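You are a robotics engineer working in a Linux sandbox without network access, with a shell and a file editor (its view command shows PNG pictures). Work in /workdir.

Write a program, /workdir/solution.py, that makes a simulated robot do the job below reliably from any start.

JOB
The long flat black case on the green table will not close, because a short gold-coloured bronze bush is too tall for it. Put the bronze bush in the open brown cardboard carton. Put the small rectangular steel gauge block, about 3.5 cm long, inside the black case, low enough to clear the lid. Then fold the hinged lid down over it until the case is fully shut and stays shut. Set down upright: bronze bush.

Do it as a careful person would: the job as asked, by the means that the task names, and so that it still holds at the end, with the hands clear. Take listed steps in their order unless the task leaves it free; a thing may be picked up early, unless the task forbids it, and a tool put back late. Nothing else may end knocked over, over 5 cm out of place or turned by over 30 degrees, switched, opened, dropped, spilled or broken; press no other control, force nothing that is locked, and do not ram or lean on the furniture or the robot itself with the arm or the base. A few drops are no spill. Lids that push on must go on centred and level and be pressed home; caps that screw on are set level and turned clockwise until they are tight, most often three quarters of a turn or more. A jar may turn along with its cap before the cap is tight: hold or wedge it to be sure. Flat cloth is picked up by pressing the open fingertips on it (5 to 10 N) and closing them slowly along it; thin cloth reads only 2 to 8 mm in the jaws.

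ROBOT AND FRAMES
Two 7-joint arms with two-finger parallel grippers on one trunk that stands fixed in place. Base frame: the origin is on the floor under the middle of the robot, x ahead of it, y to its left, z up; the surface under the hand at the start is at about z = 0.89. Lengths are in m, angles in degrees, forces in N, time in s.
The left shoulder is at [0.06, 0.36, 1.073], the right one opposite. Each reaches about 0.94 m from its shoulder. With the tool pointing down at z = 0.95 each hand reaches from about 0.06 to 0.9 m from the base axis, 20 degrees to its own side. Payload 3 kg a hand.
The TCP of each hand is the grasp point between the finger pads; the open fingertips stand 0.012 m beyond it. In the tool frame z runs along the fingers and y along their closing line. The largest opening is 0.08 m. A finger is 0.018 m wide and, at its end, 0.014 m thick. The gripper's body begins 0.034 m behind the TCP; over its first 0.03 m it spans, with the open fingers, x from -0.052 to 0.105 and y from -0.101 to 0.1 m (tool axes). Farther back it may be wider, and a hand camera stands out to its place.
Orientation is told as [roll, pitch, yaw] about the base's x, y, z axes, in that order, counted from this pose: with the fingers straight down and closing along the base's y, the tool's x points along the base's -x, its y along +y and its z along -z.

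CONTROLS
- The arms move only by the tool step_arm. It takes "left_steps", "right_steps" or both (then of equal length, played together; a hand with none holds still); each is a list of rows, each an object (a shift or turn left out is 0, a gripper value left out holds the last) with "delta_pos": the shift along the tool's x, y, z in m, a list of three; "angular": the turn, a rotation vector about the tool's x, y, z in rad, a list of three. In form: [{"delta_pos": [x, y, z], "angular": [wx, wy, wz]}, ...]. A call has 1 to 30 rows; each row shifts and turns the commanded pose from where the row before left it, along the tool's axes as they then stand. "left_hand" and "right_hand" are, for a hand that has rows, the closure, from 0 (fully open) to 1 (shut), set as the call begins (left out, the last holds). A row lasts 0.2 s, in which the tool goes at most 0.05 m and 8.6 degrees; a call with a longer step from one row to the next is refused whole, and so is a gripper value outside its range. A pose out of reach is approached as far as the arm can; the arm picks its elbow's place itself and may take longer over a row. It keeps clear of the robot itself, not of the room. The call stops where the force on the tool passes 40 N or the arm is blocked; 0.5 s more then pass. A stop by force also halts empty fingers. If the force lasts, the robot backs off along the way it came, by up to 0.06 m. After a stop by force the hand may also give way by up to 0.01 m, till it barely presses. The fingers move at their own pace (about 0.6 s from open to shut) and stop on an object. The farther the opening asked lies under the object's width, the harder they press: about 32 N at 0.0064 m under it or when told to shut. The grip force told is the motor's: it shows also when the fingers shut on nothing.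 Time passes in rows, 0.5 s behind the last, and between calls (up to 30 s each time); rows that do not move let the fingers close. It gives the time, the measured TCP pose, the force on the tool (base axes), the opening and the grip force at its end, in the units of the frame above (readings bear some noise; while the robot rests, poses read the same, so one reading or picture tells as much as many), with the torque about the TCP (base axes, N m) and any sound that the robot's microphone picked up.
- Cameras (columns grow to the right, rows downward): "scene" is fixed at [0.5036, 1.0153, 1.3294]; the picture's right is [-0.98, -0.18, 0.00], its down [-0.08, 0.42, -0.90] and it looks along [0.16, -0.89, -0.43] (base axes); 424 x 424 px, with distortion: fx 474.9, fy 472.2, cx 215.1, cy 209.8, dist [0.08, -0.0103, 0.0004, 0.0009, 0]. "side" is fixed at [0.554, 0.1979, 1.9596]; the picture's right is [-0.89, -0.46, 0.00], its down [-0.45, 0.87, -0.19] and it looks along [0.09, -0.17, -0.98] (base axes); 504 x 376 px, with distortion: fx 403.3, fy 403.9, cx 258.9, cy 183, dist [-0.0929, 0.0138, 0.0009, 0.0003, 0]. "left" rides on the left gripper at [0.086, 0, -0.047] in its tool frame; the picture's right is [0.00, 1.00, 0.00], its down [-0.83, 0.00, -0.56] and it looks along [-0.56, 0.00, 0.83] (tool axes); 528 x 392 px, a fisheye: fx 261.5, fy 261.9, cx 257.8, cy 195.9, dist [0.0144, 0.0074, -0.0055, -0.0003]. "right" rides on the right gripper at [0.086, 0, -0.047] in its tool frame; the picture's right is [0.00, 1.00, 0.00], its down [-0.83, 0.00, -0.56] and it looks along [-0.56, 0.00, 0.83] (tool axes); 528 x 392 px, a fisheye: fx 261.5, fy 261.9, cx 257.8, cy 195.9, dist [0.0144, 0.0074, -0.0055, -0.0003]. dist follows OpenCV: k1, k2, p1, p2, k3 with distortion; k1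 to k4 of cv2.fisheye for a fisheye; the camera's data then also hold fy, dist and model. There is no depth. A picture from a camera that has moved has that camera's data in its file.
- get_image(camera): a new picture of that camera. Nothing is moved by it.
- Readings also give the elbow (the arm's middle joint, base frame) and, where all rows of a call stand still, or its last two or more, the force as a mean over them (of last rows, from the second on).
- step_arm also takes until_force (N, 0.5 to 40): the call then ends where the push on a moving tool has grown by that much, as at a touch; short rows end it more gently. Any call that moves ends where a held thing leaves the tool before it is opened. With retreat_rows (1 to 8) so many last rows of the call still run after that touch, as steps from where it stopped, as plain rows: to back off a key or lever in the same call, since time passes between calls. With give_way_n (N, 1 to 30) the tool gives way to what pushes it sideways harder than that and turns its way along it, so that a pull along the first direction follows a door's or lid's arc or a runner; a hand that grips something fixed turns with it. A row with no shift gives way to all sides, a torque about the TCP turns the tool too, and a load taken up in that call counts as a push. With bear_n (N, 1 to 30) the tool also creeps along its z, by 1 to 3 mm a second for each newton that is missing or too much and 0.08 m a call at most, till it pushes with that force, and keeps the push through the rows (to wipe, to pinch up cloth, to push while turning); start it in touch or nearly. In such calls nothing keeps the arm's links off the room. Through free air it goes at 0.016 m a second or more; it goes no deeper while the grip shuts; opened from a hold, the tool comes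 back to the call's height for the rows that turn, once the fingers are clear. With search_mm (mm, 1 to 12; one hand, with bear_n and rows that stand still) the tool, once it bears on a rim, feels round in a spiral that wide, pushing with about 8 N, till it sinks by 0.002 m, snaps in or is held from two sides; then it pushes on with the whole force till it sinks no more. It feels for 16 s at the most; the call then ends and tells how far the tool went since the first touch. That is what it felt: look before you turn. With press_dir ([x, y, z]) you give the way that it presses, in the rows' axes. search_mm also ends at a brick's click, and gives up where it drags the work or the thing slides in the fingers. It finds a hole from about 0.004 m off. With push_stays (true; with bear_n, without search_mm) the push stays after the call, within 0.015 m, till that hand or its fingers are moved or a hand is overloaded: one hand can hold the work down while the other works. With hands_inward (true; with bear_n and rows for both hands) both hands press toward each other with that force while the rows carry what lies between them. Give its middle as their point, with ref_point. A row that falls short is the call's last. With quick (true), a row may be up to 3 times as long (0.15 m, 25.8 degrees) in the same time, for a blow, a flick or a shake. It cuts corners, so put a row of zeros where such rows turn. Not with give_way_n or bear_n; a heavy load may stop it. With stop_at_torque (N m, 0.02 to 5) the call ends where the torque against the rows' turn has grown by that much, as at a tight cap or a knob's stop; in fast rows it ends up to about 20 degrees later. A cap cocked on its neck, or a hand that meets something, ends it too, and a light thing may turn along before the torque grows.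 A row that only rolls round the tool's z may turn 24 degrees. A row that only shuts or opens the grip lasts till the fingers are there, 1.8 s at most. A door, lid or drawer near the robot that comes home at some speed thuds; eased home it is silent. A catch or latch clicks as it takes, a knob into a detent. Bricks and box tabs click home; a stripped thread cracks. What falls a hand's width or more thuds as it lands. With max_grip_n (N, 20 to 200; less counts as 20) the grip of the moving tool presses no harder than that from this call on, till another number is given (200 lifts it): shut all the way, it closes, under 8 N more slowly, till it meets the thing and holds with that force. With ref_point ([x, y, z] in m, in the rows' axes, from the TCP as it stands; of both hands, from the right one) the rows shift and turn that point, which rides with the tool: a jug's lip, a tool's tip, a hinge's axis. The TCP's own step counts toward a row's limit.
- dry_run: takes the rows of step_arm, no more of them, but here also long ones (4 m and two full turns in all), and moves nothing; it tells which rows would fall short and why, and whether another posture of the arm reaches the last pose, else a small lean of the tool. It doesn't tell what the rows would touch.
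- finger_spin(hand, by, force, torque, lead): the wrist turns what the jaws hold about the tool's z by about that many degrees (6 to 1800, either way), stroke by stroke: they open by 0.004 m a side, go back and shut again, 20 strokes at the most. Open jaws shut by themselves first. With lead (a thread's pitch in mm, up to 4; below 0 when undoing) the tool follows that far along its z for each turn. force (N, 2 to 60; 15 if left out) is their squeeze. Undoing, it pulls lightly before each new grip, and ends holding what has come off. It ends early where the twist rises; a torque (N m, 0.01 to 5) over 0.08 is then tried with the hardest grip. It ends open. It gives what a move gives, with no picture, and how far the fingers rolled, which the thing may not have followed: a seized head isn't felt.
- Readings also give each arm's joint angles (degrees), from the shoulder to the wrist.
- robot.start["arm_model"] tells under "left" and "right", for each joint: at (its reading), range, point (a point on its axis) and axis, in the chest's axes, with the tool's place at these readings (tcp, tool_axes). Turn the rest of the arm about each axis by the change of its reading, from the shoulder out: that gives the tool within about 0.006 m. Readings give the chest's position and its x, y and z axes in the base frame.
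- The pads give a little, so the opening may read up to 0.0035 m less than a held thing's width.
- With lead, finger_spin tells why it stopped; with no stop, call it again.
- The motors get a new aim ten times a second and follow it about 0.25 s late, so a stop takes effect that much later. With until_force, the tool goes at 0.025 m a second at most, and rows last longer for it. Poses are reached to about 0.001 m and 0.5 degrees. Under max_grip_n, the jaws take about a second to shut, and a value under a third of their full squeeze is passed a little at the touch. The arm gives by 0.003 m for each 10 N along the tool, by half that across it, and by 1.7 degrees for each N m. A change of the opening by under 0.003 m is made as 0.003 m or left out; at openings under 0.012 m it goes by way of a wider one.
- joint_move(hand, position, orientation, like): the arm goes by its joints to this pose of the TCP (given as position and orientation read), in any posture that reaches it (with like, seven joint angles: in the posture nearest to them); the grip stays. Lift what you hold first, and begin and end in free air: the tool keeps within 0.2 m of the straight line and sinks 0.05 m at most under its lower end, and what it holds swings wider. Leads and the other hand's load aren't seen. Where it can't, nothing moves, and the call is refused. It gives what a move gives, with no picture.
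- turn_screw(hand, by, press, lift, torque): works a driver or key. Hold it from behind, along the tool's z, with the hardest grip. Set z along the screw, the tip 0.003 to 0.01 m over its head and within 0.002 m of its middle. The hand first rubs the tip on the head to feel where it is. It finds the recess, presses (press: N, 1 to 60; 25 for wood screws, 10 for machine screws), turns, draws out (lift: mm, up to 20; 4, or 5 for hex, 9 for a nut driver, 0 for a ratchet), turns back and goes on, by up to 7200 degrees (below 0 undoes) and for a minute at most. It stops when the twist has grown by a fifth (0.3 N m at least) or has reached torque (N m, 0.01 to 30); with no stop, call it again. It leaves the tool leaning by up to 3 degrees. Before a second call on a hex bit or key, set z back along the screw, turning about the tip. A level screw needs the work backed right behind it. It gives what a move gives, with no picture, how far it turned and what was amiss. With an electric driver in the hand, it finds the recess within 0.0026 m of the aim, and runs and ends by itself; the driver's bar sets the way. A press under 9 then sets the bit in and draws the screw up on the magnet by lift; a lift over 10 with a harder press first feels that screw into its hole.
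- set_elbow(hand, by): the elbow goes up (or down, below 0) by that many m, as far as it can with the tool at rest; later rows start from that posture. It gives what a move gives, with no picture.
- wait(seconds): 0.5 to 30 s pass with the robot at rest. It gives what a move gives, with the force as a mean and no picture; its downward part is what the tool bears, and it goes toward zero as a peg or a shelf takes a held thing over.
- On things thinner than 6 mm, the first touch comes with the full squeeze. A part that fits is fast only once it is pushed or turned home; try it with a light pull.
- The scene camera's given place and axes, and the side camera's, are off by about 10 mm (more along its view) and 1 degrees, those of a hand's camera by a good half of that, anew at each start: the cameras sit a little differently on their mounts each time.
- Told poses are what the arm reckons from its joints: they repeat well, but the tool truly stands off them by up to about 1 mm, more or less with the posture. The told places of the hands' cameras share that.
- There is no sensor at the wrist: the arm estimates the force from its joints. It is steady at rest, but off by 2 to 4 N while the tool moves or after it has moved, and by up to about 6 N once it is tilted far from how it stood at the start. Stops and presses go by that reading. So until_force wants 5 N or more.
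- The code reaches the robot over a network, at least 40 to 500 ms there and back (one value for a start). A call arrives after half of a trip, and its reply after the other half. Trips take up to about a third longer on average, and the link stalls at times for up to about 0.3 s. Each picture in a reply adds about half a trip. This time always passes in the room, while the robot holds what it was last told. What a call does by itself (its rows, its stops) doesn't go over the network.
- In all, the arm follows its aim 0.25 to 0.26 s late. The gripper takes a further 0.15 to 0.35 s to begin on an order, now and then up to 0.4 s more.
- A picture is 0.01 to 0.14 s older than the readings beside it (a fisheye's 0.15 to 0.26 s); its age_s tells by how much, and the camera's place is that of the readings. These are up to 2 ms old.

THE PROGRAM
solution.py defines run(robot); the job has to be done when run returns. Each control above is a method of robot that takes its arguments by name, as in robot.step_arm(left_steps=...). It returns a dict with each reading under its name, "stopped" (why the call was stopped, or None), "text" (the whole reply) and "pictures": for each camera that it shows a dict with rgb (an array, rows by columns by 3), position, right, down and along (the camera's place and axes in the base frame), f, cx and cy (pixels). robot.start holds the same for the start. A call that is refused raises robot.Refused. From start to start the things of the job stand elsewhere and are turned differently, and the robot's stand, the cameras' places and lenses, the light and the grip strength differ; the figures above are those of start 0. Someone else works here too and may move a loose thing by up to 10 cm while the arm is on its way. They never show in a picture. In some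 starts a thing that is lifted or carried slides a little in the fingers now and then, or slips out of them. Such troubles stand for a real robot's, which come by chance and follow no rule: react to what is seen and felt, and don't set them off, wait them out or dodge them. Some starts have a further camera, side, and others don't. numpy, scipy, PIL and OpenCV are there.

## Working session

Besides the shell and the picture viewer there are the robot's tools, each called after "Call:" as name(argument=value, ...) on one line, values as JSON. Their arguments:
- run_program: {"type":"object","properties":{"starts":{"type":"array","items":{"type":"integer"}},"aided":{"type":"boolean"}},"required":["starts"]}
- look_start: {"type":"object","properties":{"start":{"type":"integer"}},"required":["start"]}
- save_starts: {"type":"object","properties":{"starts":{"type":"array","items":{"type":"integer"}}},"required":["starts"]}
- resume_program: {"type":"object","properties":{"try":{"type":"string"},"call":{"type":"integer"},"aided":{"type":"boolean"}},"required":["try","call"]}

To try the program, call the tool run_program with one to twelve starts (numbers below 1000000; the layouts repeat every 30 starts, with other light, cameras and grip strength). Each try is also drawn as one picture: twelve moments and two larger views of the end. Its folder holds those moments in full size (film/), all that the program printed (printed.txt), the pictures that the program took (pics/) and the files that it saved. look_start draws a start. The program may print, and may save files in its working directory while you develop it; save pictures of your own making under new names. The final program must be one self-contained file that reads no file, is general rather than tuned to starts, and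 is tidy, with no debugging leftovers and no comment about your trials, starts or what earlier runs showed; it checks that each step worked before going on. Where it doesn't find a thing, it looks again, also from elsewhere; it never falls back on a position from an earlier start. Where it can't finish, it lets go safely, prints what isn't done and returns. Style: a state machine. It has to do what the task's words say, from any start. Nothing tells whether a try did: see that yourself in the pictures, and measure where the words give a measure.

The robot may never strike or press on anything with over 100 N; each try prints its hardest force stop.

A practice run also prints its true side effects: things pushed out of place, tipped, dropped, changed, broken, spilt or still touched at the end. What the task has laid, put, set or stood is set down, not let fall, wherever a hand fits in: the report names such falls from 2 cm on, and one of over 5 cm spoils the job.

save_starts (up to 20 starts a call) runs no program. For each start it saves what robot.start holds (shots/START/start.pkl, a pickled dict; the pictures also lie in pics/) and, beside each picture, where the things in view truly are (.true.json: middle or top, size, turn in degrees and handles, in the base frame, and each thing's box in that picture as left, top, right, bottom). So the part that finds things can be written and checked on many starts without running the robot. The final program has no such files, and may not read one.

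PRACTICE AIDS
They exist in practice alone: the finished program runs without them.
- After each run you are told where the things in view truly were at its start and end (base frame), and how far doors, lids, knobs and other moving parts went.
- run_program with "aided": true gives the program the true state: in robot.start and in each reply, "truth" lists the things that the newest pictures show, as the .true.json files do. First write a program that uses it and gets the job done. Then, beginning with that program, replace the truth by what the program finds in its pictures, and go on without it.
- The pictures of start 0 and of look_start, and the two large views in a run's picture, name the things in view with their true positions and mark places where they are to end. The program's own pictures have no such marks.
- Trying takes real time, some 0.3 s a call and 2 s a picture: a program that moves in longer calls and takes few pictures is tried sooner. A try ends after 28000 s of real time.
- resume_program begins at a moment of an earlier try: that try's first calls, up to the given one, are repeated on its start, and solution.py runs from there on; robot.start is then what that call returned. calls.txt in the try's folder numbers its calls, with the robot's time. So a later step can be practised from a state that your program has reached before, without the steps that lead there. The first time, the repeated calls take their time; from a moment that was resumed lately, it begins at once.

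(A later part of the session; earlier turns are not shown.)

Call:
run_program(starts=[62,65,69,70,75,77,80,89], aided=true)

```text
start 62: the program ran to its end; ended at 212 s after 81 calls; force stops 0; side effects: none; picture: runs/009_start62/film.png
truly, at the start (base frame, m): bronze bush middle [0.659, -0.015, 0.906], turned 90.0 degrees; parts carton top [0.665, 0.399, 0.893], turned 158.0 degrees; gauge block middle [0.787, 0.173, 0.897], turned 106.0 degrees; gauge case top [0.659, -0.015, 0.894], turned 93.0 degrees; gauge case lid middle [0.664, -0.084, 0.955], turned to 105.0 degrees (shut 0.0, open 105.0); red clipboard clip middle [0.573, -0.132, 0.901], turned to -0.0 degrees (shut 0.0, open 28.0); red clipboard middle [0.559, -0.263, 0.896], turned 84.0 degrees; job list sheet middle [0.559, -0.275, 0.893], its own corners [[0.441, -0.4, 0.893], [0.65, -0.42, 0.893], [0.677, -0.151, 0.893], [0.468, -0.131, 0.893]], 100% lying open; black gauge case middle [0.659, -0.015, 0.899], turned 93.0 degrees; open parts carton middle [0.665, 0.399, 0.92], turned 158.0 degrees; marker pen middle [0.759, 0.366, 0.902], turned -179.0 degrees; stores slip middle [0.859, -0.048, 0.89], its own corners [[0.912, -0.096, 0.89], [0.896, 0.013, 0.89], [0.807, 0.0, 0.89], [0.823, -0.109, 0.89]], 100% lying open; packing list sheet middle [0.86, -0.292, 0.89], its own corners [[0.943, -0.135, 0.89], [0.73, -0.173, 0.891], [0.778, -0.448, 0.89], [0.991, -0.41, 0.89]], 100% lying open
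truly, at the end (base frame, m): bronze bush middle [0.551, 0.206, 0.903], turned -144.0 degrees; parts carton top [0.665, 0.399, 0.893], turned 158.0 degrees; gauge block middle [0.787, 0.173, 0.897], turned 106.0 degrees; gauge case top [0.659, -0.015, 0.894], turned 93.0 degrees; gauge case lid middle [0.664, -0.084, 0.955], turned to 105.0 degrees (shut 0.0, open 105.0)
truly, parts that move: gauge case lid turns from 0 (shut) to 105 (open) degrees: 105 at the start, 105 to 105 on the way, 105 at the end; red clipboard clip turns from 0 (shut) to 28 (open) degrees: -0 at the start, -0 to -0 on the way, -0 at the end
grasp: the part has slipped out of the fingers
Not done: the bronze bush is not standing in the carton; the gauge block is not in the case; the case is not shut.
t 211.8 pictures 34 surveys 1

start 65: the program ran to its end; ended at 238 s after 88 calls; force stops 0; side effects: bronze bush tipped; picture: runs/009_start65/film.png
truly, at the start (base frame, m): bronze bush middle [0.659, -0.065, 0.906], turned 90.0 degrees; parts carton top [0.62, 0.244, 0.893], turned -90.0 degrees; gauge block middle [0.833, 0.116, 0.897], turned 20.0 degrees; gauge case top [0.659, -0.065, 0.894], turned 93.0 degrees; gauge case lid middle [0.664, -0.134, 0.955], turned to 105.0 degrees (shut 0.0, open 105.0); open parts carton middle [0.62, 0.244, 0.92], turned -90.0 degrees; marker pen middle [0.614, 0.344, 0.902], turned -67.0 degrees; red clipboard clip middle [0.573, -0.182, 0.901], turned to -0.0 degrees (shut 0.0, open 28.0); red clipboard middle [0.559, -0.312, 0.896], turned 84.0 degrees; job list sheet middle [0.559, -0.325, 0.893], its own corners [[0.441, -0.449, 0.893], [0.65, -0.47, 0.893], [0.677, -0.201, 0.893], [0.468, -0.181, 0.893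]], 100% lying open; black gauge case middle [0.659, -0.065, 0.899], turned 93.0 degrees
truly, at the end (base frame, m): bronze bush middle [0.72, 0.574, 0.903], turned -81.0 degrees; parts carton top [0.62, 0.244, 0.893], turned -90.0 degrees; gauge block middle [0.833, 0.116, 0.897], turned 20.0 degrees; gauge case top [0.659, -0.065, 0.894], turned 93.0 degrees; gauge case lid middle [0.664, -0.134, 0.955], turned to 105.0 degrees (shut 0.0, open 105.0); job list sheet middle [0.559, -0.325, 0.893], its own corners [[0.441, -0.449, 0.893], [0.65, -0.47, 0.893], [0.677, -0.201, 0.893], [0.468, -0.181, 0.893]], 100% lying open; red clipboard middle [0.559, -0.312, 0.896], turned 84.0 degrees
truly, parts that move: gauge case lid turns from 0 (shut) to 105 (open) degrees: 105 at the start, 105 to 105 on the way, 105 at the end; red clipboard clip turns from 0 (shut) to 28 (open) degrees: -0 at the start, -0 to -0 on the way, -0 at the end
grasp: the jaws have not got the bronze bush
Not done: the bronze bush is not standing in the carton; the gauge block is not in the case; the case is not shut.
t 237.7 pictures 34 surveys 1

start 69: the program ran to its end; ended at 276 s after 105 calls; force stops 0; side effects: none; picture: runs/009_start69/film.png
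truly, at the start (base frame, m): bronze bush middle [0.659, -0.065, 0.906], turned 90.0 degrees; parts carton top [0.635, 0.398, 0.893], turned -161.0 degrees; gauge block middle [0.864, 0.148, 0.897], turned -90.0 degrees; gauge case top [0.659, -0.065, 0.894], turned 93.0 degrees; gauge case lid middle [0.664, -0.134, 0.955], turned to 105.0 degrees (shut 0.0, open 105.0); red clipboard clip middle [0.573, -0.182, 0.901], turned to -0.0 degrees (shut 0.0, open 28.0); red clipboard middle [0.559, -0.313, 0.896], turned 84.0 degrees; black gauge case middle [0.659, -0.065, 0.899], turned 93.0 degrees; job list sheet middle [0.559, -0.325, 0.893], its own corners [[0.441, -0.45, 0.893], [0.65, -0.47, 0.893], [0.677, -0.201, 0.893], [0.468, -0.181, 0.893]], 100% lying open; open parts carton middle [0.635, 0.398, 0.92], turned -161.0 degrees; stores slip middle [0.859, -0.098, 0.89], its own corners [[0.912, -0.146, 0.89], [0.896, -0.037, 0.89], [0.807, -0.05, 0.89], [0.823, -0.159, 0.89]], 100% lying open; packing list sheet middle [0.86, -0.342, 0.89], its own corners [[0.943, -0.185, 0.89], [0.73, -0.223, 0.891], [0.778, -0.498, 0.89], [0.991, -0.46, 0.89]], 100% lying open; marker pen middle [0.728, 0.435, 0.902], turned -138.0 degrees
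truly, at the end (base frame, m): bronze bush middle [0.598, 0.109, 0.903], turned 41.0 degrees; parts carton top [0.635, 0.398, 0.893], turned -161.0 degrees; gauge block middle [0.864, 0.148, 0.897], turned -90.0 degrees; gauge case top [0.659, -0.065, 0.894], turned 93.0 degrees; gauge case lid middle [0.664, -0.134, 0.955], turned to 105.0 degrees (shut 0.0, open 105.0); job list sheet middle [0.559, -0.325, 0.893], its own corners [[0.441, -0.45, 0.893], [0.65, -0.47, 0.893], [0.677, -0.201, 0.893], [0.468, -0.181, 0.893]], 100% lying open; open parts carton middle [0.635, 0.398, 0.92], turned -161.0 degrees; red clipboard middle [0.559, -0.313, 0.896], turned 84.0 degrees
truly, parts that move: gauge case lid turns from 0 (shut) to 105 (open) degrees: 105 at the start, 105 to 105 on the way, 105 at the end; red clipboard clip turns from 0 (shut) to 28 (open) degrees: -0 at the start, -0 to -0 on the way, -0 at the end
grasp: the jaws have not got the bronze bush
Not done: the bronze bush is not standing in the carton; the gauge block is not in the case; the case is not shut.
t 275.8 pictures 42 surveys 1

start 70: the program ran to its end; ended at 254 s after 86 calls; force stops 0; side effects: bronze bush tipped; picture: runs/009_start70/film.png
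truly, at the start (base frame, m): bronze bush middle [0.659, -0.065, 0.906], turned 90.0 degrees; parts carton top [0.638, 0.397, 0.893], turned -105.0 degrees; gauge block middle [0.835, 0.081, 0.897], turned -98.0 degrees; gauge case top [0.659, -0.065, 0.894], turned 93.0 degrees; gauge case lid middle [0.664, -0.134, 0.955], turned to 105.0 degrees (shut 0.0, open 105.0); red clipboard clip middle [0.573, -0.182, 0.901], turned to -0.0 degrees (shut 0.0, open 28.0); red clipboard middle [0.559, -0.312, 0.896], turned 84.0 degrees; job list sheet middle [0.559, -0.325, 0.893], its own corners [[0.441, -0.449, 0.893], [0.65, -0.47, 0.893], [0.677, -0.201, 0.893], [0.468, -0.181, 0.893]], 100% lying open; black gauge case middle [0.659, -0.065, 0.899], turned 93.0 degrees; packing list sheet middle [0.861, -0.341, 0.89], its own corners [[0.943, -0.185, 0.89], [0.73, -0.223, 0.891], [0.778, -0.497, 0.89], [0.991, -0.46, 0.89]], 100% lying open; stores slip middle [0.859, -0.098, 0.89], its own corners [[0.912, -0.146, 0.89], [0.896, -0.037, 0.89], [0.807, -0.049, 0.89], [0.823, -0.158, 0.89]], 100% lying open; open parts carton middle [0.638, 0.397, 0.92], turned -105.0 degrees
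truly, at the end (base frame, m): bronze bush middle [0.662, -0.072, 0.906], turned 126.0 degrees; parts carton top [0.638, 0.397, 0.893], turned -105.0 degrees; gauge block middle [0.835, 0.081, 0.897], turned -98.0 degrees; gauge case top [0.659, -0.065, 0.894], turned 93.0 degrees; gauge case lid middle [0.664, -0.133, 0.955], turned to 105.0 degrees (shut 0.0, open 105.0); job list sheet middle [0.559, -0.325, 0.893], its own corners [[0.441, -0.449, 0.893], [0.65, -0.47, 0.893], [0.677, -0.201, 0.893], [0.468, -0.181, 0.893]], 100% lying open; open parts carton middle [0.638, 0.397, 0.92], turned -105.0 degrees; marker pen middle [0.659, 0.495, 0.902], turned -82.0 degrees; red clipboard middle [0.559, -0.312, 0.896], turned 84.0 degrees
truly, parts that move: gauge case lid turns from 0 (shut) to 105 (open) degrees: 105 at the start, 105 to 105 on the way, 105 at the end; red clipboard clip turns from 0 (shut) to 28 (open) degrees: -0 at the start, -0 to -0 on the way, -0 at the end
grasp: the jaws have not got the bronze bush
grasp: the part has slipped out of the fingers
grasp: the part has slipped out of the fingers
grasp: the part has slipped out of the fingers
grasp: the part has slipped out of the fingers
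No hand can take the bronze bush.
Not done: the bronze bush is not standing in the carton; the gauge block is not in the case; the case is not shut.
t 253.7 pictures 30 surveys 1

start 75: the program ran to its end; ended at 309 s after 121 calls; force stops 0; side effects: none; picture: runs/009_start75/film.png
truly, at the start (base frame, m): bronze bush middle [0.659, -0.065, 0.906], turned 90.0 degrees; parts carton top [0.652, 0.455, 0.893], turned -42.0 degrees; gauge block middle [0.868, 0.131, 0.897], turned 159.0 degrees; gauge case top [0.659, -0.065, 0.894], turned 93.0 degrees; gauge case lid middle [0.664, -0.134, 0.955], turned to 105.0 degrees (shut 0.0, open 105.0); red clipboard clip middle [0.573, -0.182, 0.901], turned to -0.0 degrees (shut 0.0, open 28.0); red clipboard middle [0.559, -0.313, 0.896], turned 84.0 degrees; job list sheet middle [0.559, -0.325, 0.893], its own corners [[0.441, -0.45, 0.893], [0.65, -0.47, 0.893], [0.677, -0.201, 0.893], [0.468, -0.181, 0.893]], 100% lying open; black gauge case middle [0.659, -0.065, 0.899], turned 93.0 degrees; open parts carton middle [0.652, 0.455, 0.92], turned -42.0 degrees; stores slip middle [0.859, -0.098, 0.89], its own corners [[0.912, -0.146, 0.89], [0.896, -0.037, 0.89], [0.807, -0.05, 0.89], [0.823, -0.159, 0.89]], 100% lying open; packing list sheet middle [0.86, -0.342, 0.89], its own corners [[0.943, -0.185, 0.89], [0.73, -0.223, 0.891], [0.778, -0.498, 0.89], [0.991, -0.46, 0.89]], 100% lying open; marker pen middle [0.574, 0.518, 0.902], turned -19.0 degrees
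truly, at the end (base frame, m): bronze bush middle [0.678, 0.107, 0.903], turned 114.0 degrees; parts carton top [0.652, 0.455, 0.893], turned -42.0 degrees; gauge block middle [0.868, 0.131, 0.897], turned 159.0 degrees; gauge case top [0.659, -0.065, 0.894], turned 93.0 degrees; gauge case lid middle [0.664, -0.134, 0.955], turned to 105.0 degrees (shut 0.0, open 105.0); marker pen middle [0.574, 0.518, 0.902], turned -19.0 degrees; job list sheet middle [0.559, -0.325, 0.893], its own corners [[0.441, -0.45, 0.893], [0.65, -0.47, 0.893], [0.677, -0.201, 0.893], [0.468, -0.181, 0.893]], 100% lying open; open parts carton middle [0.652, 0.455, 0.92], turned -42.0 degrees; red clipboard middle [0.559, -0.313, 0.896], turned 84.0 degrees
truly, parts that move: gauge case lid turns from 0 (shut) to 105 (open) degrees: 105 at the start, 105 to 105 on the way, 105 at the end; red clipboard clip turns from 0 (shut) to 28 (open) degrees: -0 at the start, -0 to -0 on the way, -0 at the end
grasp: the jaws have not got the bronze bush
grasp: the jaws have not got the bronze bush
end: the hand fell short
Not done: the bronze bush is not standing in the carton; the gauge block is not in the case; the case is not shut.
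t 309.1 pictures 45 surveys 1

start 77: the program ran to its end; ended at 298 s after 111 calls; force stops 0; side effects: none; picture: runs/009_start77/film.png
truly, at the start (base frame, m): bronze bush middle [0.659, -0.065, 0.906], turned 90.0 degrees; parts carton top [0.646, 0.429, 0.893], turned -73.0 degrees; gauge block middle [0.719, 0.208, 0.897], turned -95.0 degrees; gauge case top [0.659, -0.065, 0.894], turned 93.0 degrees; gauge case lid middle [0.664, -0.134, 0.955], turned to 105.0 degrees (shut 0.0, open 105.0); red clipboard clip middle [0.573, -0.182, 0.901], turned to -0.0 degrees (shut 0.0, open 28.0); open parts carton middle [0.646, 0.429, 0.92], turned -73.0 degrees; red clipboard middle [0.559, -0.313, 0.896], turned 84.0 degrees; job list sheet middle [0.559, -0.325, 0.893], its own corners [[0.441, -0.45, 0.893], [0.65, -0.47, 0.893], [0.677, -0.201, 0.893], [0.468, -0.181, 0.893]], 100% lying open; black gauge case middle [0.659, -0.065, 0.899], turned 93.0 degrees; marker pen middle [0.612, 0.523, 0.902], turned -50.0 degrees; packing list sheet middle [0.86, -0.342, 0.89], its own corners [[0.943, -0.185, 0.89], [0.73, -0.223, 0.891], [0.778, -0.498, 0.89], [0.991, -0.46, 0.89]], 100% lying open; stores slip middle [0.859, -0.098, 0.89], its own corners [[0.912, -0.146, 0.89], [0.896, -0.037, 0.89], [0.807, -0.05, 0.89], [0.823, -0.159, 0.89]], 100% lying open; lid middle [1.051, -0.121, 1.09], turned 90.0 degrees
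truly, at the end (base frame, m): bronze bush middle [0.635, 0.106, 0.903], turned 65.0 degrees; parts carton top [0.646, 0.429, 0.893], turned -73.0 degrees; gauge block middle [0.719, 0.208, 0.897], turned -95.0 degrees; gauge case top [0.659, -0.065, 0.894], turned 93.0 degrees; gauge case lid middle [0.664, -0.134, 0.955], turned to 105.0 degrees (shut 0.0, open 105.0); marker pen middle [0.612, 0.523, 0.902], turned -50.0 degrees; job list sheet middle [0.559, -0.325, 0.893], its own corners [[0.441, -0.45, 0.893], [0.65, -0.47, 0.893], [0.677, -0.201, 0.893], [0.468, -0.181, 0.893]], 100% lying open; open parts carton middle [0.646, 0.429, 0.92], turned -73.0 degrees; red clipboard middle [0.559, -0.313, 0.896], turned 84.0 degrees
truly, parts that move: gauge case lid turns from 0 (shut) to 105 (open) degrees: 105 at the start, 105 to 105 on the way, 105 at the end; red clipboard clip turns from 0 (shut) to 28 (open) degrees: -0 at the start, -0 to -0 on the way, -0 at the end
grasp: the jaws have not got the bronze bush
Not done: the bronze bush is not standing in the carton; the gauge block is not in the case; the case is not shut.
t 298.1 pictures 42 surveys 1

start 80: the program ran to its end; ended at 392 s after 146 calls; force stops 0; side effects: none; picture: runs/009_start80/film.png
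truly, at the start (base frame, m): bronze bush middle [0.659, -0.065, 0.906], turned 90.0 degrees; parts carton top [0.6, 0.42, 0.893], turned -49.0 degrees; gauge block middle [0.822, 0.111, 0.897], turned 39.0 degrees; gauge case top [0.659, -0.065, 0.894], turned 93.0 degrees; gauge case lid middle [0.664, -0.134, 0.955], turned to 105.0 degrees (shut 0.0, open 105.0); red clipboard clip middle [0.573, -0.182, 0.901], turned to -0.0 degrees (shut 0.0, open 28.0); red clipboard middle [0.559, -0.313, 0.896], turned 84.0 degrees; job list sheet middle [0.559, -0.325, 0.893], its own corners [[0.441, -0.45, 0.893], [0.65, -0.47, 0.893], [0.677, -0.201, 0.893], [0.468, -0.181, 0.893]], 100% lying open; black gauge case middle [0.659, -0.065, 0.899], turned 93.0 degrees; open parts carton middle [0.6, 0.42, 0.92], turned -49.0 degrees; marker pen middle [0.531, 0.492, 0.902], turned -26.0 degrees; stores slip middle [0.859, -0.098, 0.89], its own corners [[0.912, -0.146, 0.89], [0.896, -0.037, 0.89], [0.807, -0.05, 0.89], [0.823, -0.159, 0.89]], 100% lying open
truly, at the end (base frame, m): bronze bush middle [0.606, 0.096, 0.903], turned 112.0 degrees; parts carton top [0.6, 0.42, 0.893], turned -49.0 degrees; gauge block middle [0.822, 0.111, 0.897], turned 39.0 degrees; gauge case top [0.659, -0.065, 0.894], turned 93.0 degrees; gauge case lid middle [0.664, -0.134, 0.955], turned to 105.0 degrees (shut 0.0, open 105.0); marker pen middle [0.531, 0.492, 0.902], turned -26.0 degrees; open parts carton middle [0.6, 0.42, 0.92], turned -49.0 degrees; job list sheet middle [0.559, -0.325, 0.893], its own corners [[0.441, -0.45, 0.893], [0.65, -0.47, 0.893], [0.677, -0.201, 0.893], [0.468, -0.181, 0.893]], 100% lying open; red clipboard middle [0.559, -0.313, 0.896],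 turned 84.0 degrees
truly, parts that move: gauge case lid turns from 0 (shut) to 105 (open) degrees: 105 at the start, 105 to 105 on the way, 105 at the end; red clipboard clip turns from 0 (shut) to 28 (open) degrees: -0 at the start, -0 to -0 on the way, -0 at the end
grasp: the jaws have not got the bronze bush
carry: the part has slipped out of the fingers
carry: the part has slipped out of the fingers
Not done: the bronze bush is not standing in the carton; the gauge block is not in the case; the case is not shut.
t 391.7 pictures 52 surveys 1

start 89: the program ran to its end; ended at 233 s after 77 calls; force stops 0; side effects: none; picture: runs/009_start89/film.png
truly, at the start (base frame, m): bronze bush middle [0.659, -0.065, 0.906], turned 90.0 degrees; parts carton top [0.56, 0.383, 0.893], turned 90.0 degrees; gauge block middle [0.76, 0.067, 0.897], turned 3.0 degrees; gauge case top [0.659, -0.065, 0.894], turned 93.0 degrees; gauge case lid middle [0.664, -0.134, 0.955], turned to 105.0 degrees (shut 0.0, open 105.0); red clipboard middle [0.559, -0.313, 0.896], turned 84.0 degrees; job list sheet middle [0.559, -0.325, 0.893], its own corners [[0.441, -0.45, 0.893], [0.65, -0.47, 0.893], [0.677, -0.201, 0.893], [0.468, -0.181, 0.893]], 100% lying open; red clipboard clip middle [0.573, -0.182, 0.901], turned to -0.0 degrees (shut 0.0, open 28.0); marker pen middle [0.565, 0.283, 0.902], turned 113.0 degrees; black gauge case middle [0.659, -0.065, 0.899], turned 93.0 degrees; packing list sheet middle [0.86, -0.342, 0.89], its own corners [[0.943, -0.185, 0.89], [0.73, -0.223, 0.891], [0.778, -0.498, 0.89], [0.991, -0.46, 0.89]], 100% lying open; open parts carton middle [0.56, 0.383, 0.92], turned 90.0 degrees; stores slip middle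 [0.859, -0.098, 0.89], its own corners [[0.912, -0.146, 0.89], [0.896, -0.037, 0.89], [0.807, -0.05, 0.89], [0.823, -0.159, 0.89]], 100% lying open; lid middle [1.051, -0.121, 1.09], turned 90.0 degrees
truly, at the end (base frame, m): bronze bush middle [0.664, 0.041, 0.903], turned 88.0 degrees; parts carton top [0.56, 0.383, 0.893], turned 90.0 degrees; gauge block middle [0.76, 0.067, 0.897], turned 3.0 degrees; gauge case top [0.659, -0.065, 0.894], turned 93.0 degrees; gauge case lid middle [0.664, -0.134, 0.955], turned to 105.0 degrees (shut 0.0, open 105.0); open parts carton middle [0.56, 0.383, 0.92], turned 90.0 degrees; job list sheet middle [0.559, -0.325, 0.893], its own corners [[0.441, -0.45, 0.893], [0.65, -0.47, 0.893], [0.677, -0.201, 0.893], [0.468, -0.181, 0.893]], 100% lying open; red clipboard middle [0.559, -0.313, 0.896], turned 84.0 degrees
truly, parts that move: gauge case lid turns from 0 (shut) to 105 (open) degrees: 105 at the start, 105 to 105 on the way, 105 at the end; red clipboard clip turns from 0 (shut) to 28 (open) degrees: -0 at the start, -0 to -0 on the way, -0 at the end
grasp: the jaws have not got the bronze bush
grasp: the part has slipped out of the fingers
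Not done: the bronze bush is not standing in the carton; the gauge block is not in the case; the case is not shut.
t 232.4 pictures 33 surveys 1
```

```bash
cd /workdir && wc -l src/* && cat src/p1_head.py src/p2_view.py
```

```text
  140 src/p1_head.py
  232 src/p2_view.py
  332 src/p3_things.py
  209 src/p4_scene.py
  205 src/p5_arm.py
  201 src/p6_plan.py
  325 src/p7_job.py
 1644 total
"""Bush into the carton, gauge block into the case, lid shut.

The hand cameras are first calibrated on the table's texture. Things are then found by fitting
their outlines to several pictures, and every move is planned against a model of the hand, the
arm's reach and the things on the table. A state machine (class Job) does the steps in order,
looks again before each one and checks it afterwards.
"""
import itertools
from collections import Counter
from dataclasses import dataclass, replace
from enum import Enum
from functools import cached_property, lru_cache

import cv2
import numpy as np
from scipy.optimize import least_squares
from scipy.spatial.transform import Rotation

UP = np.array([0.0, 0.0, 1.0])
TABLE_Z = 0.89

# Sizes of the things, in m.
CASE_SIZE = (0.28, 0.10, 0.018)
CASE_WALL, CASE_FLOOR, LID_THICKNESS = 0.006, 0.004, 0.012
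LID_OPEN = 105.0
CARTON_SIZE = (0.36, 0.17, 0.06)
CARTON_WALL, CARTON_FLOOR = 0.005, 0.003
BUSH_DIAMETER, BUSH_HEIGHT = 0.023, 0.025
BLOCK_LENGTH, BLOCK_SIDES = 0.035, (0.009, 0.014)
SMALL_THING_HEIGHT = 0.026
TRAY_SIZE = (0.60, 0.40, 0.085)
TRAY_OVERHANG, TRAY_UNDERSIDE = 0.055, 0.044
BOTTLE_HEIGHT, BOTTLE_LABEL_HEIGHT = 0.21, 0.11

# The robot, in m and degrees.
SHOULDERS = {"left": np.array([0.06, 0.36, 1.073]), "right": np.array([0.06, -0.36, 1.073])}
REACH, ARM_LENGTH = 0.94, 0.7194            # from the shoulder to the TCP and to the wrist
WRIST_BACK, WRIST_OFFSET = 0.2077, 0.088    # the wrist's place behind the TCP and beside the tool's axis
TWIST_RANGE = (-205.0, 115.0)
CAMERA_PLACE = np.array([0.086, 0.0, -0.047])
FULL_OPENING, EMPTY_JAWS = 0.08, 0.004
TIP_LENGTH, TIP_HALF_WIDTH = 0.012, 0.009

# How the work is done.
TIP_GAP = 0.003                             # between the fingertips and the ground at a grasp, in m
WAY_IN = (0.055, 0.027, 0.0)                # how far back the hand is on its way to a grasp or a resting place, in m
RISE = 0.015                                # how much higher it is on that way, in m
QUARTER_TURNS = ((-50, 25), (-45, 25), (-50, 18), (25, -50), (25, -45), (18, -50))  # the hand's lean before and after
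LID_CONTACT = 0.083                         # how far from the hinge the fingertips push the lid, in m
LID_STOPS = (100.0, 85.0, 75.0)             # angles at which the lid stays by itself
LID_PRESS = 28.0                            # the hardest press on the lid, in N


# ---------------------------------------------------------------- geometry

def unit(vectors):
    return vectors / np.linalg.norm(vectors, axis=-1, keepdims=True)


def heading(degrees):
    """The level unit vector with this azimuth."""
    angle = np.radians(degrees)
    return np.array([np.cos(angle), np.sin(angle), 0.0])


def azimuth(vector):
    return float(np.degrees(np.arctan2(vector[1], vector[0])))


def wrap(degrees, period=360.0):
    return (degrees + period / 2) % period - period / 2


def level_axes(yaw):
    return np.column_stack([heading(yaw), heading(yaw + 90), UP])


@lru_cache(maxsize=4096)
def tool_axes(closing, lean=0.0):
    """Axes of a hand whose fingers close along a level line with the azimuth `closing`.

    The hand leans about that line, toward its camera's side if `lean` is positive.
    """
    y = heading(closing)
    angle = np.radians(lean)
    z = -np.cos(angle) * UP - np.sin(angle) * heading(closing + 90)
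    return np.column_stack([np.cross(y, z), y, z])


def nearest_shoulder(points):
    """How far points are from the nearer shoulder, seen from above."""
    return np.min([np.linalg.norm((points - shoulder)[..., :2], axis=-1) for shoulder in SHOULDERS.values()], axis=0)


@dataclass(frozen=True, eq=False)
class Pose:
    p: np.ndarray
    axes: np.ndarray

    def shifted(self, shift):
        return Pose(self.p + shift, self.axes)

    def backed(self, distance):
        return self.shifted(-distance * self.axes[:, 2])

    def to_base(self, points):
        return np.asarray(points) @ self.axes.T + self.p

    def to_local(self, points):
        return (np.asarray(points) - self.p) @ self.axes

    def turn_to(self, other):
        return Rotation.from_matrix(self.axes.T @ other.axes).as_rotvec()

    def toward(self, other, share):
        turn = Rotation.from_rotvec(share * self.turn_to(other)).as_matrix()
        return Pose(self.p + share * (other.p - self.p), self.axes @ turn)


CUBE = np.array(list(itertools.product((-1.0, 1.0), repeat=3)))


@dataclass(frozen=True, eq=False)
class Box:
    pose: Pose
    half: np.ndarray

    @staticmethod
    def spanning(frame, low, high):
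        """The box between two corners that are given in a frame."""
        low, high = np.array(low), np.array(high)
        return Box(Pose(frame.to_base((low + high) / 2), frame.axes), (high - low) / 2)

    def corners(self):
        return self.pose.to_base(CUBE * self.half)

    def distance(self, points):
        """Signed distance of points from the surface."""
        excess = np.abs(self.pose.to_local(points)) - self.half
        return np.linalg.norm(np.maximum(excess, 0), axis=-1) + np.minimum(excess.max(axis=-1), 0)


# ---------------------------------------------------------------- pictures

class Camera:
    """A hand's camera. `mount` is how it truly sits against its told place: turn, then shift."""

    def __init__(self):
        self.mount = np.zeros(6)


@dataclass(frozen=True, eq=False)
class Grid:
    """A level raster; its columns run along the base's x and its rows along the base's y."""
    corner: np.ndarray
    step: float
    shape: tuple

    @staticmethod
    def around(centre, radius, step):
        count = int(2 * radius / step) + 1
        return Grid(np.asarray(centre)[:2] - radius, step, (count, count))

    def points(self, z=TABLE_Z):
        rows, columns = np.indices(self.shape)
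        return self.place(np.stack([columns, rows], axis=-1), z)

    def place(self, cells, z=TABLE_Z):
        xy = self.corner + self.step * np.asarray(cells, float)
        return np.concatenate([xy, np.full(xy.shape[:-1] + (1,), z)], axis=-1)

    def cell(self, points):
        return (np.asarray(points)[..., :2] - self.corner) / self.step

    def read(self, image, points, outside=0.0):
        columns, rows = np.moveaxis(np.round(self.cell(points)).astype(int), -1, 0)
        inside = (rows >= 0) & (rows < self.shape[0]) & (columns >= 0) & (columns < self.shape[1])
        return np.where(inside, image[rows * inside, columns * inside], outside)

    def distance_to(self, mask):
        """For each cell, how far the nearest cell of a mask is, in m."""
        cells = cv2.distanceTransform((~mask).astype(np.uint8), cv2.DIST_L2, 5)
        return np.minimum(cells * self.step, 1.0)

    def fill(self, outlines):
        """The share of each cell that convex outlines cover."""
        cover = np.zeros(self.shape, np.uint8)
        for outline in outlines:
            cells = np.clip(self.cell(outline), -4000, 4000)
            hull = cv2.convexHull(np.round(cells * 16).astype(np.int32))
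            cv2.fillConvexPoly(cover, hull, 255, cv2.LINE_AA, 4)
        return cover.astype(np.float32) / 255


def ramp(values, low, high):
    """0 at `low`, 1 at `high`, straight between them."""
    return np.clip((values - low) / (high - low), 0, 1).astype(np.float32)


def disc(radius):
    return cv2.getStructuringElement(cv2.MORPH_ELLIPSE, (2 * int(radius) + 1,) * 2)


def grow(mask, cells):
    return cv2.dilate(mask.astype(np.uint8), disc(cells)) > 0


def without_specks(mask, cells):
    return cv2.morphologyEx(mask.astype(np.uint8), cv2.MORPH_OPEN, disc(cells)) > 0


class View:
    """One picture of a hand's camera, with its colours measured against the table's green."""

    def __init__(self, camera, picture, hand, opening, load=None):
        self.camera = camera
        self.lens = picture
        axes = np.column_stack([picture["right"], picture["down"], picture["along"]])
        self.told = Pose(np.array(picture["position"]), Rotation.from_matrix(axes).as_matrix())
        self.usable = self._usable_pixels(hand, opening, load)

        rgb = cv2.GaussianBlur(picture["rgb"].astype(np.float32), (0, 0), 0.6) + 6
        red, green, blue = np.moveaxis(np.log(rgb), -1, 0)
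        self.greenness = green - red
        self.yellowness = (red + green) / 2 - blue
        self.light = np.log(rgb.mean(axis=-1))
        table = self.usable & (self.greenness > 0.25) & (green > blue) & (self.light > np.log(70))
        if table.sum() > 2000:
            self.light = self.light - np.median(self.light[table])
            self.yellowness = self.yellowness - np.median(self.yellowness[table])
            self.greenness = self.greenness / np.median(self.greenness[table])
        else:
            self.light = self.light - np.log(140)
            self.greenness = self.greenness / 0.45

    def _usable_pixels(self, hand, opening, load):
        """Leaves out the lens's dark corners and the hand's own fingers, body and load."""
        shape = self.lens["rgb"].shape[:2]
        rows, columns = np.indices(shape)
        hidden = np.hypot(columns - self.lens["cx"], rows - self.lens["cy"]) > 0.425 * np.hypot(*shape)
        hidden = hidden.astype(np.uint8)
        gap = opening / 2
        parts = [((-0.02, y, -0.1), (0.024, y + 0.04, -0.03)) for y in np.arange(-0.1, 0.09, 0.04)]
        for sign in (-1, 1):
            parts.append(((-0.014, sign * (gap - 0.007), -0.016), (0.014, sign * (gap + 0.02), 0.018)))
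            parts.append(((-0.014, sign * (gap - 0.002), -0.036), (0.015, sign * (gap + 0.033), -0.004)))
        if load is not None:
            parts.append((load.min(axis=0) - 0.008, load.max(axis=0) + 0.008))
        for low, high in parts:
            pixels = self.project(Box.spanning(hand, low, high).corners())
            cv2.fillConvexPoly(hidden, cv2.convexHull(pixels.astype(np.int32)), 1)
        return hidden == 0

    def pose(self, mount=None):
        mount = self.camera.mount if mount is None else mount
        return Pose(self.told.to_base(mount[3:]), self.told.axes @ Rotation.from_rotvec(mount[:3]).as_matrix())

    def project(self, points):
        local = self.pose().to_local(points)
        off_axis = np.hypot(local[..., 0], local[..., 1]) + 1e-9
        angle = np.minimum(np.arctan2(off_axis, local[..., 2]), 1.6)
        bent = angle * np.polyval([*self.lens["dist"][3::-1], 1.0], angle ** 2)
        focal = np.array([self.lens["f"], self.lens["fy"]])
        return local[..., :2] * (bent / off_axis)[..., None] * focal + [self.lens["cx"], self.lens["cy"]]

    def cast(self, points, z=TABLE_Z):
        """Where the lines of sight through points meet a level plane."""
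        eye = self.pose().p
        rays = np.asarray(points) - eye
        return eye + rays * ((eye[2] - z) / np.maximum(-rays[..., 2:], 1e-3))

    def rectify(self, grid, *images, z=TABLE_Z):
        """Which cells of a level plane the picture shows, and the images as they fall on them."""
        pixels = self.project(grid.points(z)).astype(np.float32)
        usable, *planes = (cv2.remap(image.astype(np.float32), pixels, None, cv2.INTER_LINEAR)
                           for image in (self.usable, *images))
        return usable > 0.99, *planes

    def covered_by(self, grid, solids, z=TABLE_Z):
        """The share of each cell that convex solids, given by their corners, hide."""
        return grid.fill([self.cast(corners, z) for corners in solids])

    # How much each pixel looks like a material, from 0 to 1.

    def green(self):
        return ramp(self.greenness, 0.35, 0.7) * ramp(self.light, -1.2, -0.9)

    def grey(self):
        return (ramp(self.greenness, 0.55, 0.3) * ramp(self.greenness, -0.65, -0.4)
                * ramp(self.yellowness, 0.19, 0.09) * ramp(self.yellowness, -0.5, -0.35))

    def black(self):
        """Dark green counts half: it may be a shadow, or a glossy wall that mirrors the table."""
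        dark = ramp(self.light, -0.65, -0.95) * (0.5 + 0.5 * ramp(self.greenness, 0.8, 0.45))
        return np.maximum(dark * ramp(self.greenness, -1.1, -0.7), self.grey() * ramp(self.light, 0.15, -0.15))

    def brown(self):
        return ramp(self.yellowness, 0.25, 0.45) * ramp(self.greenness, 0.15, -0.1)

    def paper(self):
        return self.grey() * ramp(self.light, -0.15, 0.1)

    def blue(self):
        return ramp(self.yellowness, -0.25, -0.4) * ramp(self.light, -0.9, -0.6)

    def gold(self):
        return ramp(self.yellowness, 0.25, 0.5) * ramp(self.greenness, 0.6, 0.35) * ramp(self.greenness, -1.9, -1.5)


def match_spots(first, second, slack):
    """Pairs of table points at which two views put the same spot, at most `slack` m apart."""
    grid = Grid.around((first.pose().p + second.pose().p) / 2, 0.36, 0.0015)
    half, reach = 11, int(slack / grid.step)
    textures, shared = [], np.ones(grid.shape, bool)
    for view in (first, second):
        seen, greenness, flat = view.rectify(grid, view.greenness, view.green() + ramp(view.light, -0.1, 0.1))
        eye = view.pose().p
        steep = np.linalg.norm(grid.points()[..., :2] - eye[:2], axis=-1) < 1.5 * (eye[2] - TABLE_Z)
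        mostly_green = cv2.blur(greenness, (2 * half + 1, 2 * half + 1)) > 0.45
        shared &= steep & mostly_green & ~grow(~seen | (flat < 0.3) | (greenness < -0.25), half + 2)
        textures.append(cv2.GaussianBlur(greenness, (0, 0), 1.2))
    spots = cv2.goodFeaturesToTrack(textures[0], 60, 0.002, 10, mask=shared.astype(np.uint8), blockSize=7)
    pairs = []
    for column, row in np.zeros((0, 2), int) if spots is None else spots[:, 0].astype(int):
        span = half + reach
        if min(column, row) < span or max(column, row) >= grid.shape[0] - span:
            continue
        patch = textures[0][row - half:row + half + 1, column - half:column + half + 1]
        field = textures[1][row - span:row + span + 1, column - span:column + span + 1]
        fit = cv2.matchTemplate(field, patch, cv2.TM_CCOEFF_NORMED)
        _, best, _, (x, y) = cv2.minMaxLoc(fit)
        if best > 0.7 and 0 < x < 2 * reach and 0 < y < 2 * reach:
            fine = [(a - c) / min(2 * (a - 2 * b + c), -1e-6) for a, b, c in (fit[y, x - 1:x + 2], fit[y - 1:y + 2, x])]
            pairs.append(grid.place([(column, row), (column + x - reach + fine[0], row + y - reach + fine[1])]))
    return np.array(pairs).reshape(-1, 2, 3)


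def calibrate(views):
    """Sets the cameras' mounts so that the views agree on where the table's spots are.

    Returns how far off a place seen by each camera may still be, in m.
    """
    cameras = list(dict.fromkeys(view.camera for view in views))
    usual = np.tile([0.01, 0.01, 0.01, 0.005, 0.005, 0.005], len(cameras))
    noise = 0.0008

    def landing(view, rays, mounts):
        eye = view.pose(mounts.reshape(-1, 6)[cameras.index(view.camera)])
        rays = rays @ eye.axes.T
        return eye.p[:2] + rays[:, :2] * (TABLE_Z - eye.p[2]) / rays[:, 2:]

    def misfit(mounts, matches, tolerance):
        terms = [mounts / usual]
        for first, first_rays, second, second_rays in matches:
            gaps = landing(first, first_rays, mounts) - landing(second, second_rays, mounts)
            size = np.sum(gaps ** 2, axis=1, keepdims=True) / tolerance ** 2 + 1e-12
            terms.append((gaps * np.sqrt(np.log1p(size) / size) / noise).ravel())
        return np.concatenate(terms)

    mounts = np.concatenate([camera.mount for camera in cameras])
    for slack, tolerances in ((0.03, (0.01, 0.003)), (0.006, (0.001,))):
        matches = []
        for first, second in itertools.combinations(views, 2):
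            pairs = match_spots(first, second, slack)
            matches.append((first, first.pose().to_local(pairs[:, 0]), second, second.pose().to_local(pairs[:, 1])))
        for tolerance in tolerances:
            result = least_squares(misfit, mounts, x_scale=usual, args=(matches, tolerance))
            mounts = result.x
        for camera, mount in zip(cameras, mounts.reshape(-1, 6)):
            camera.mount = mount
    spread = np.sqrt(np.diag(np.linalg.inv(result.jac.T @ result.jac))).reshape(-1, 6)
    return {camera: float(np.linalg.norm(row[3:])) for camera, row in zip(cameras, spread)}
```

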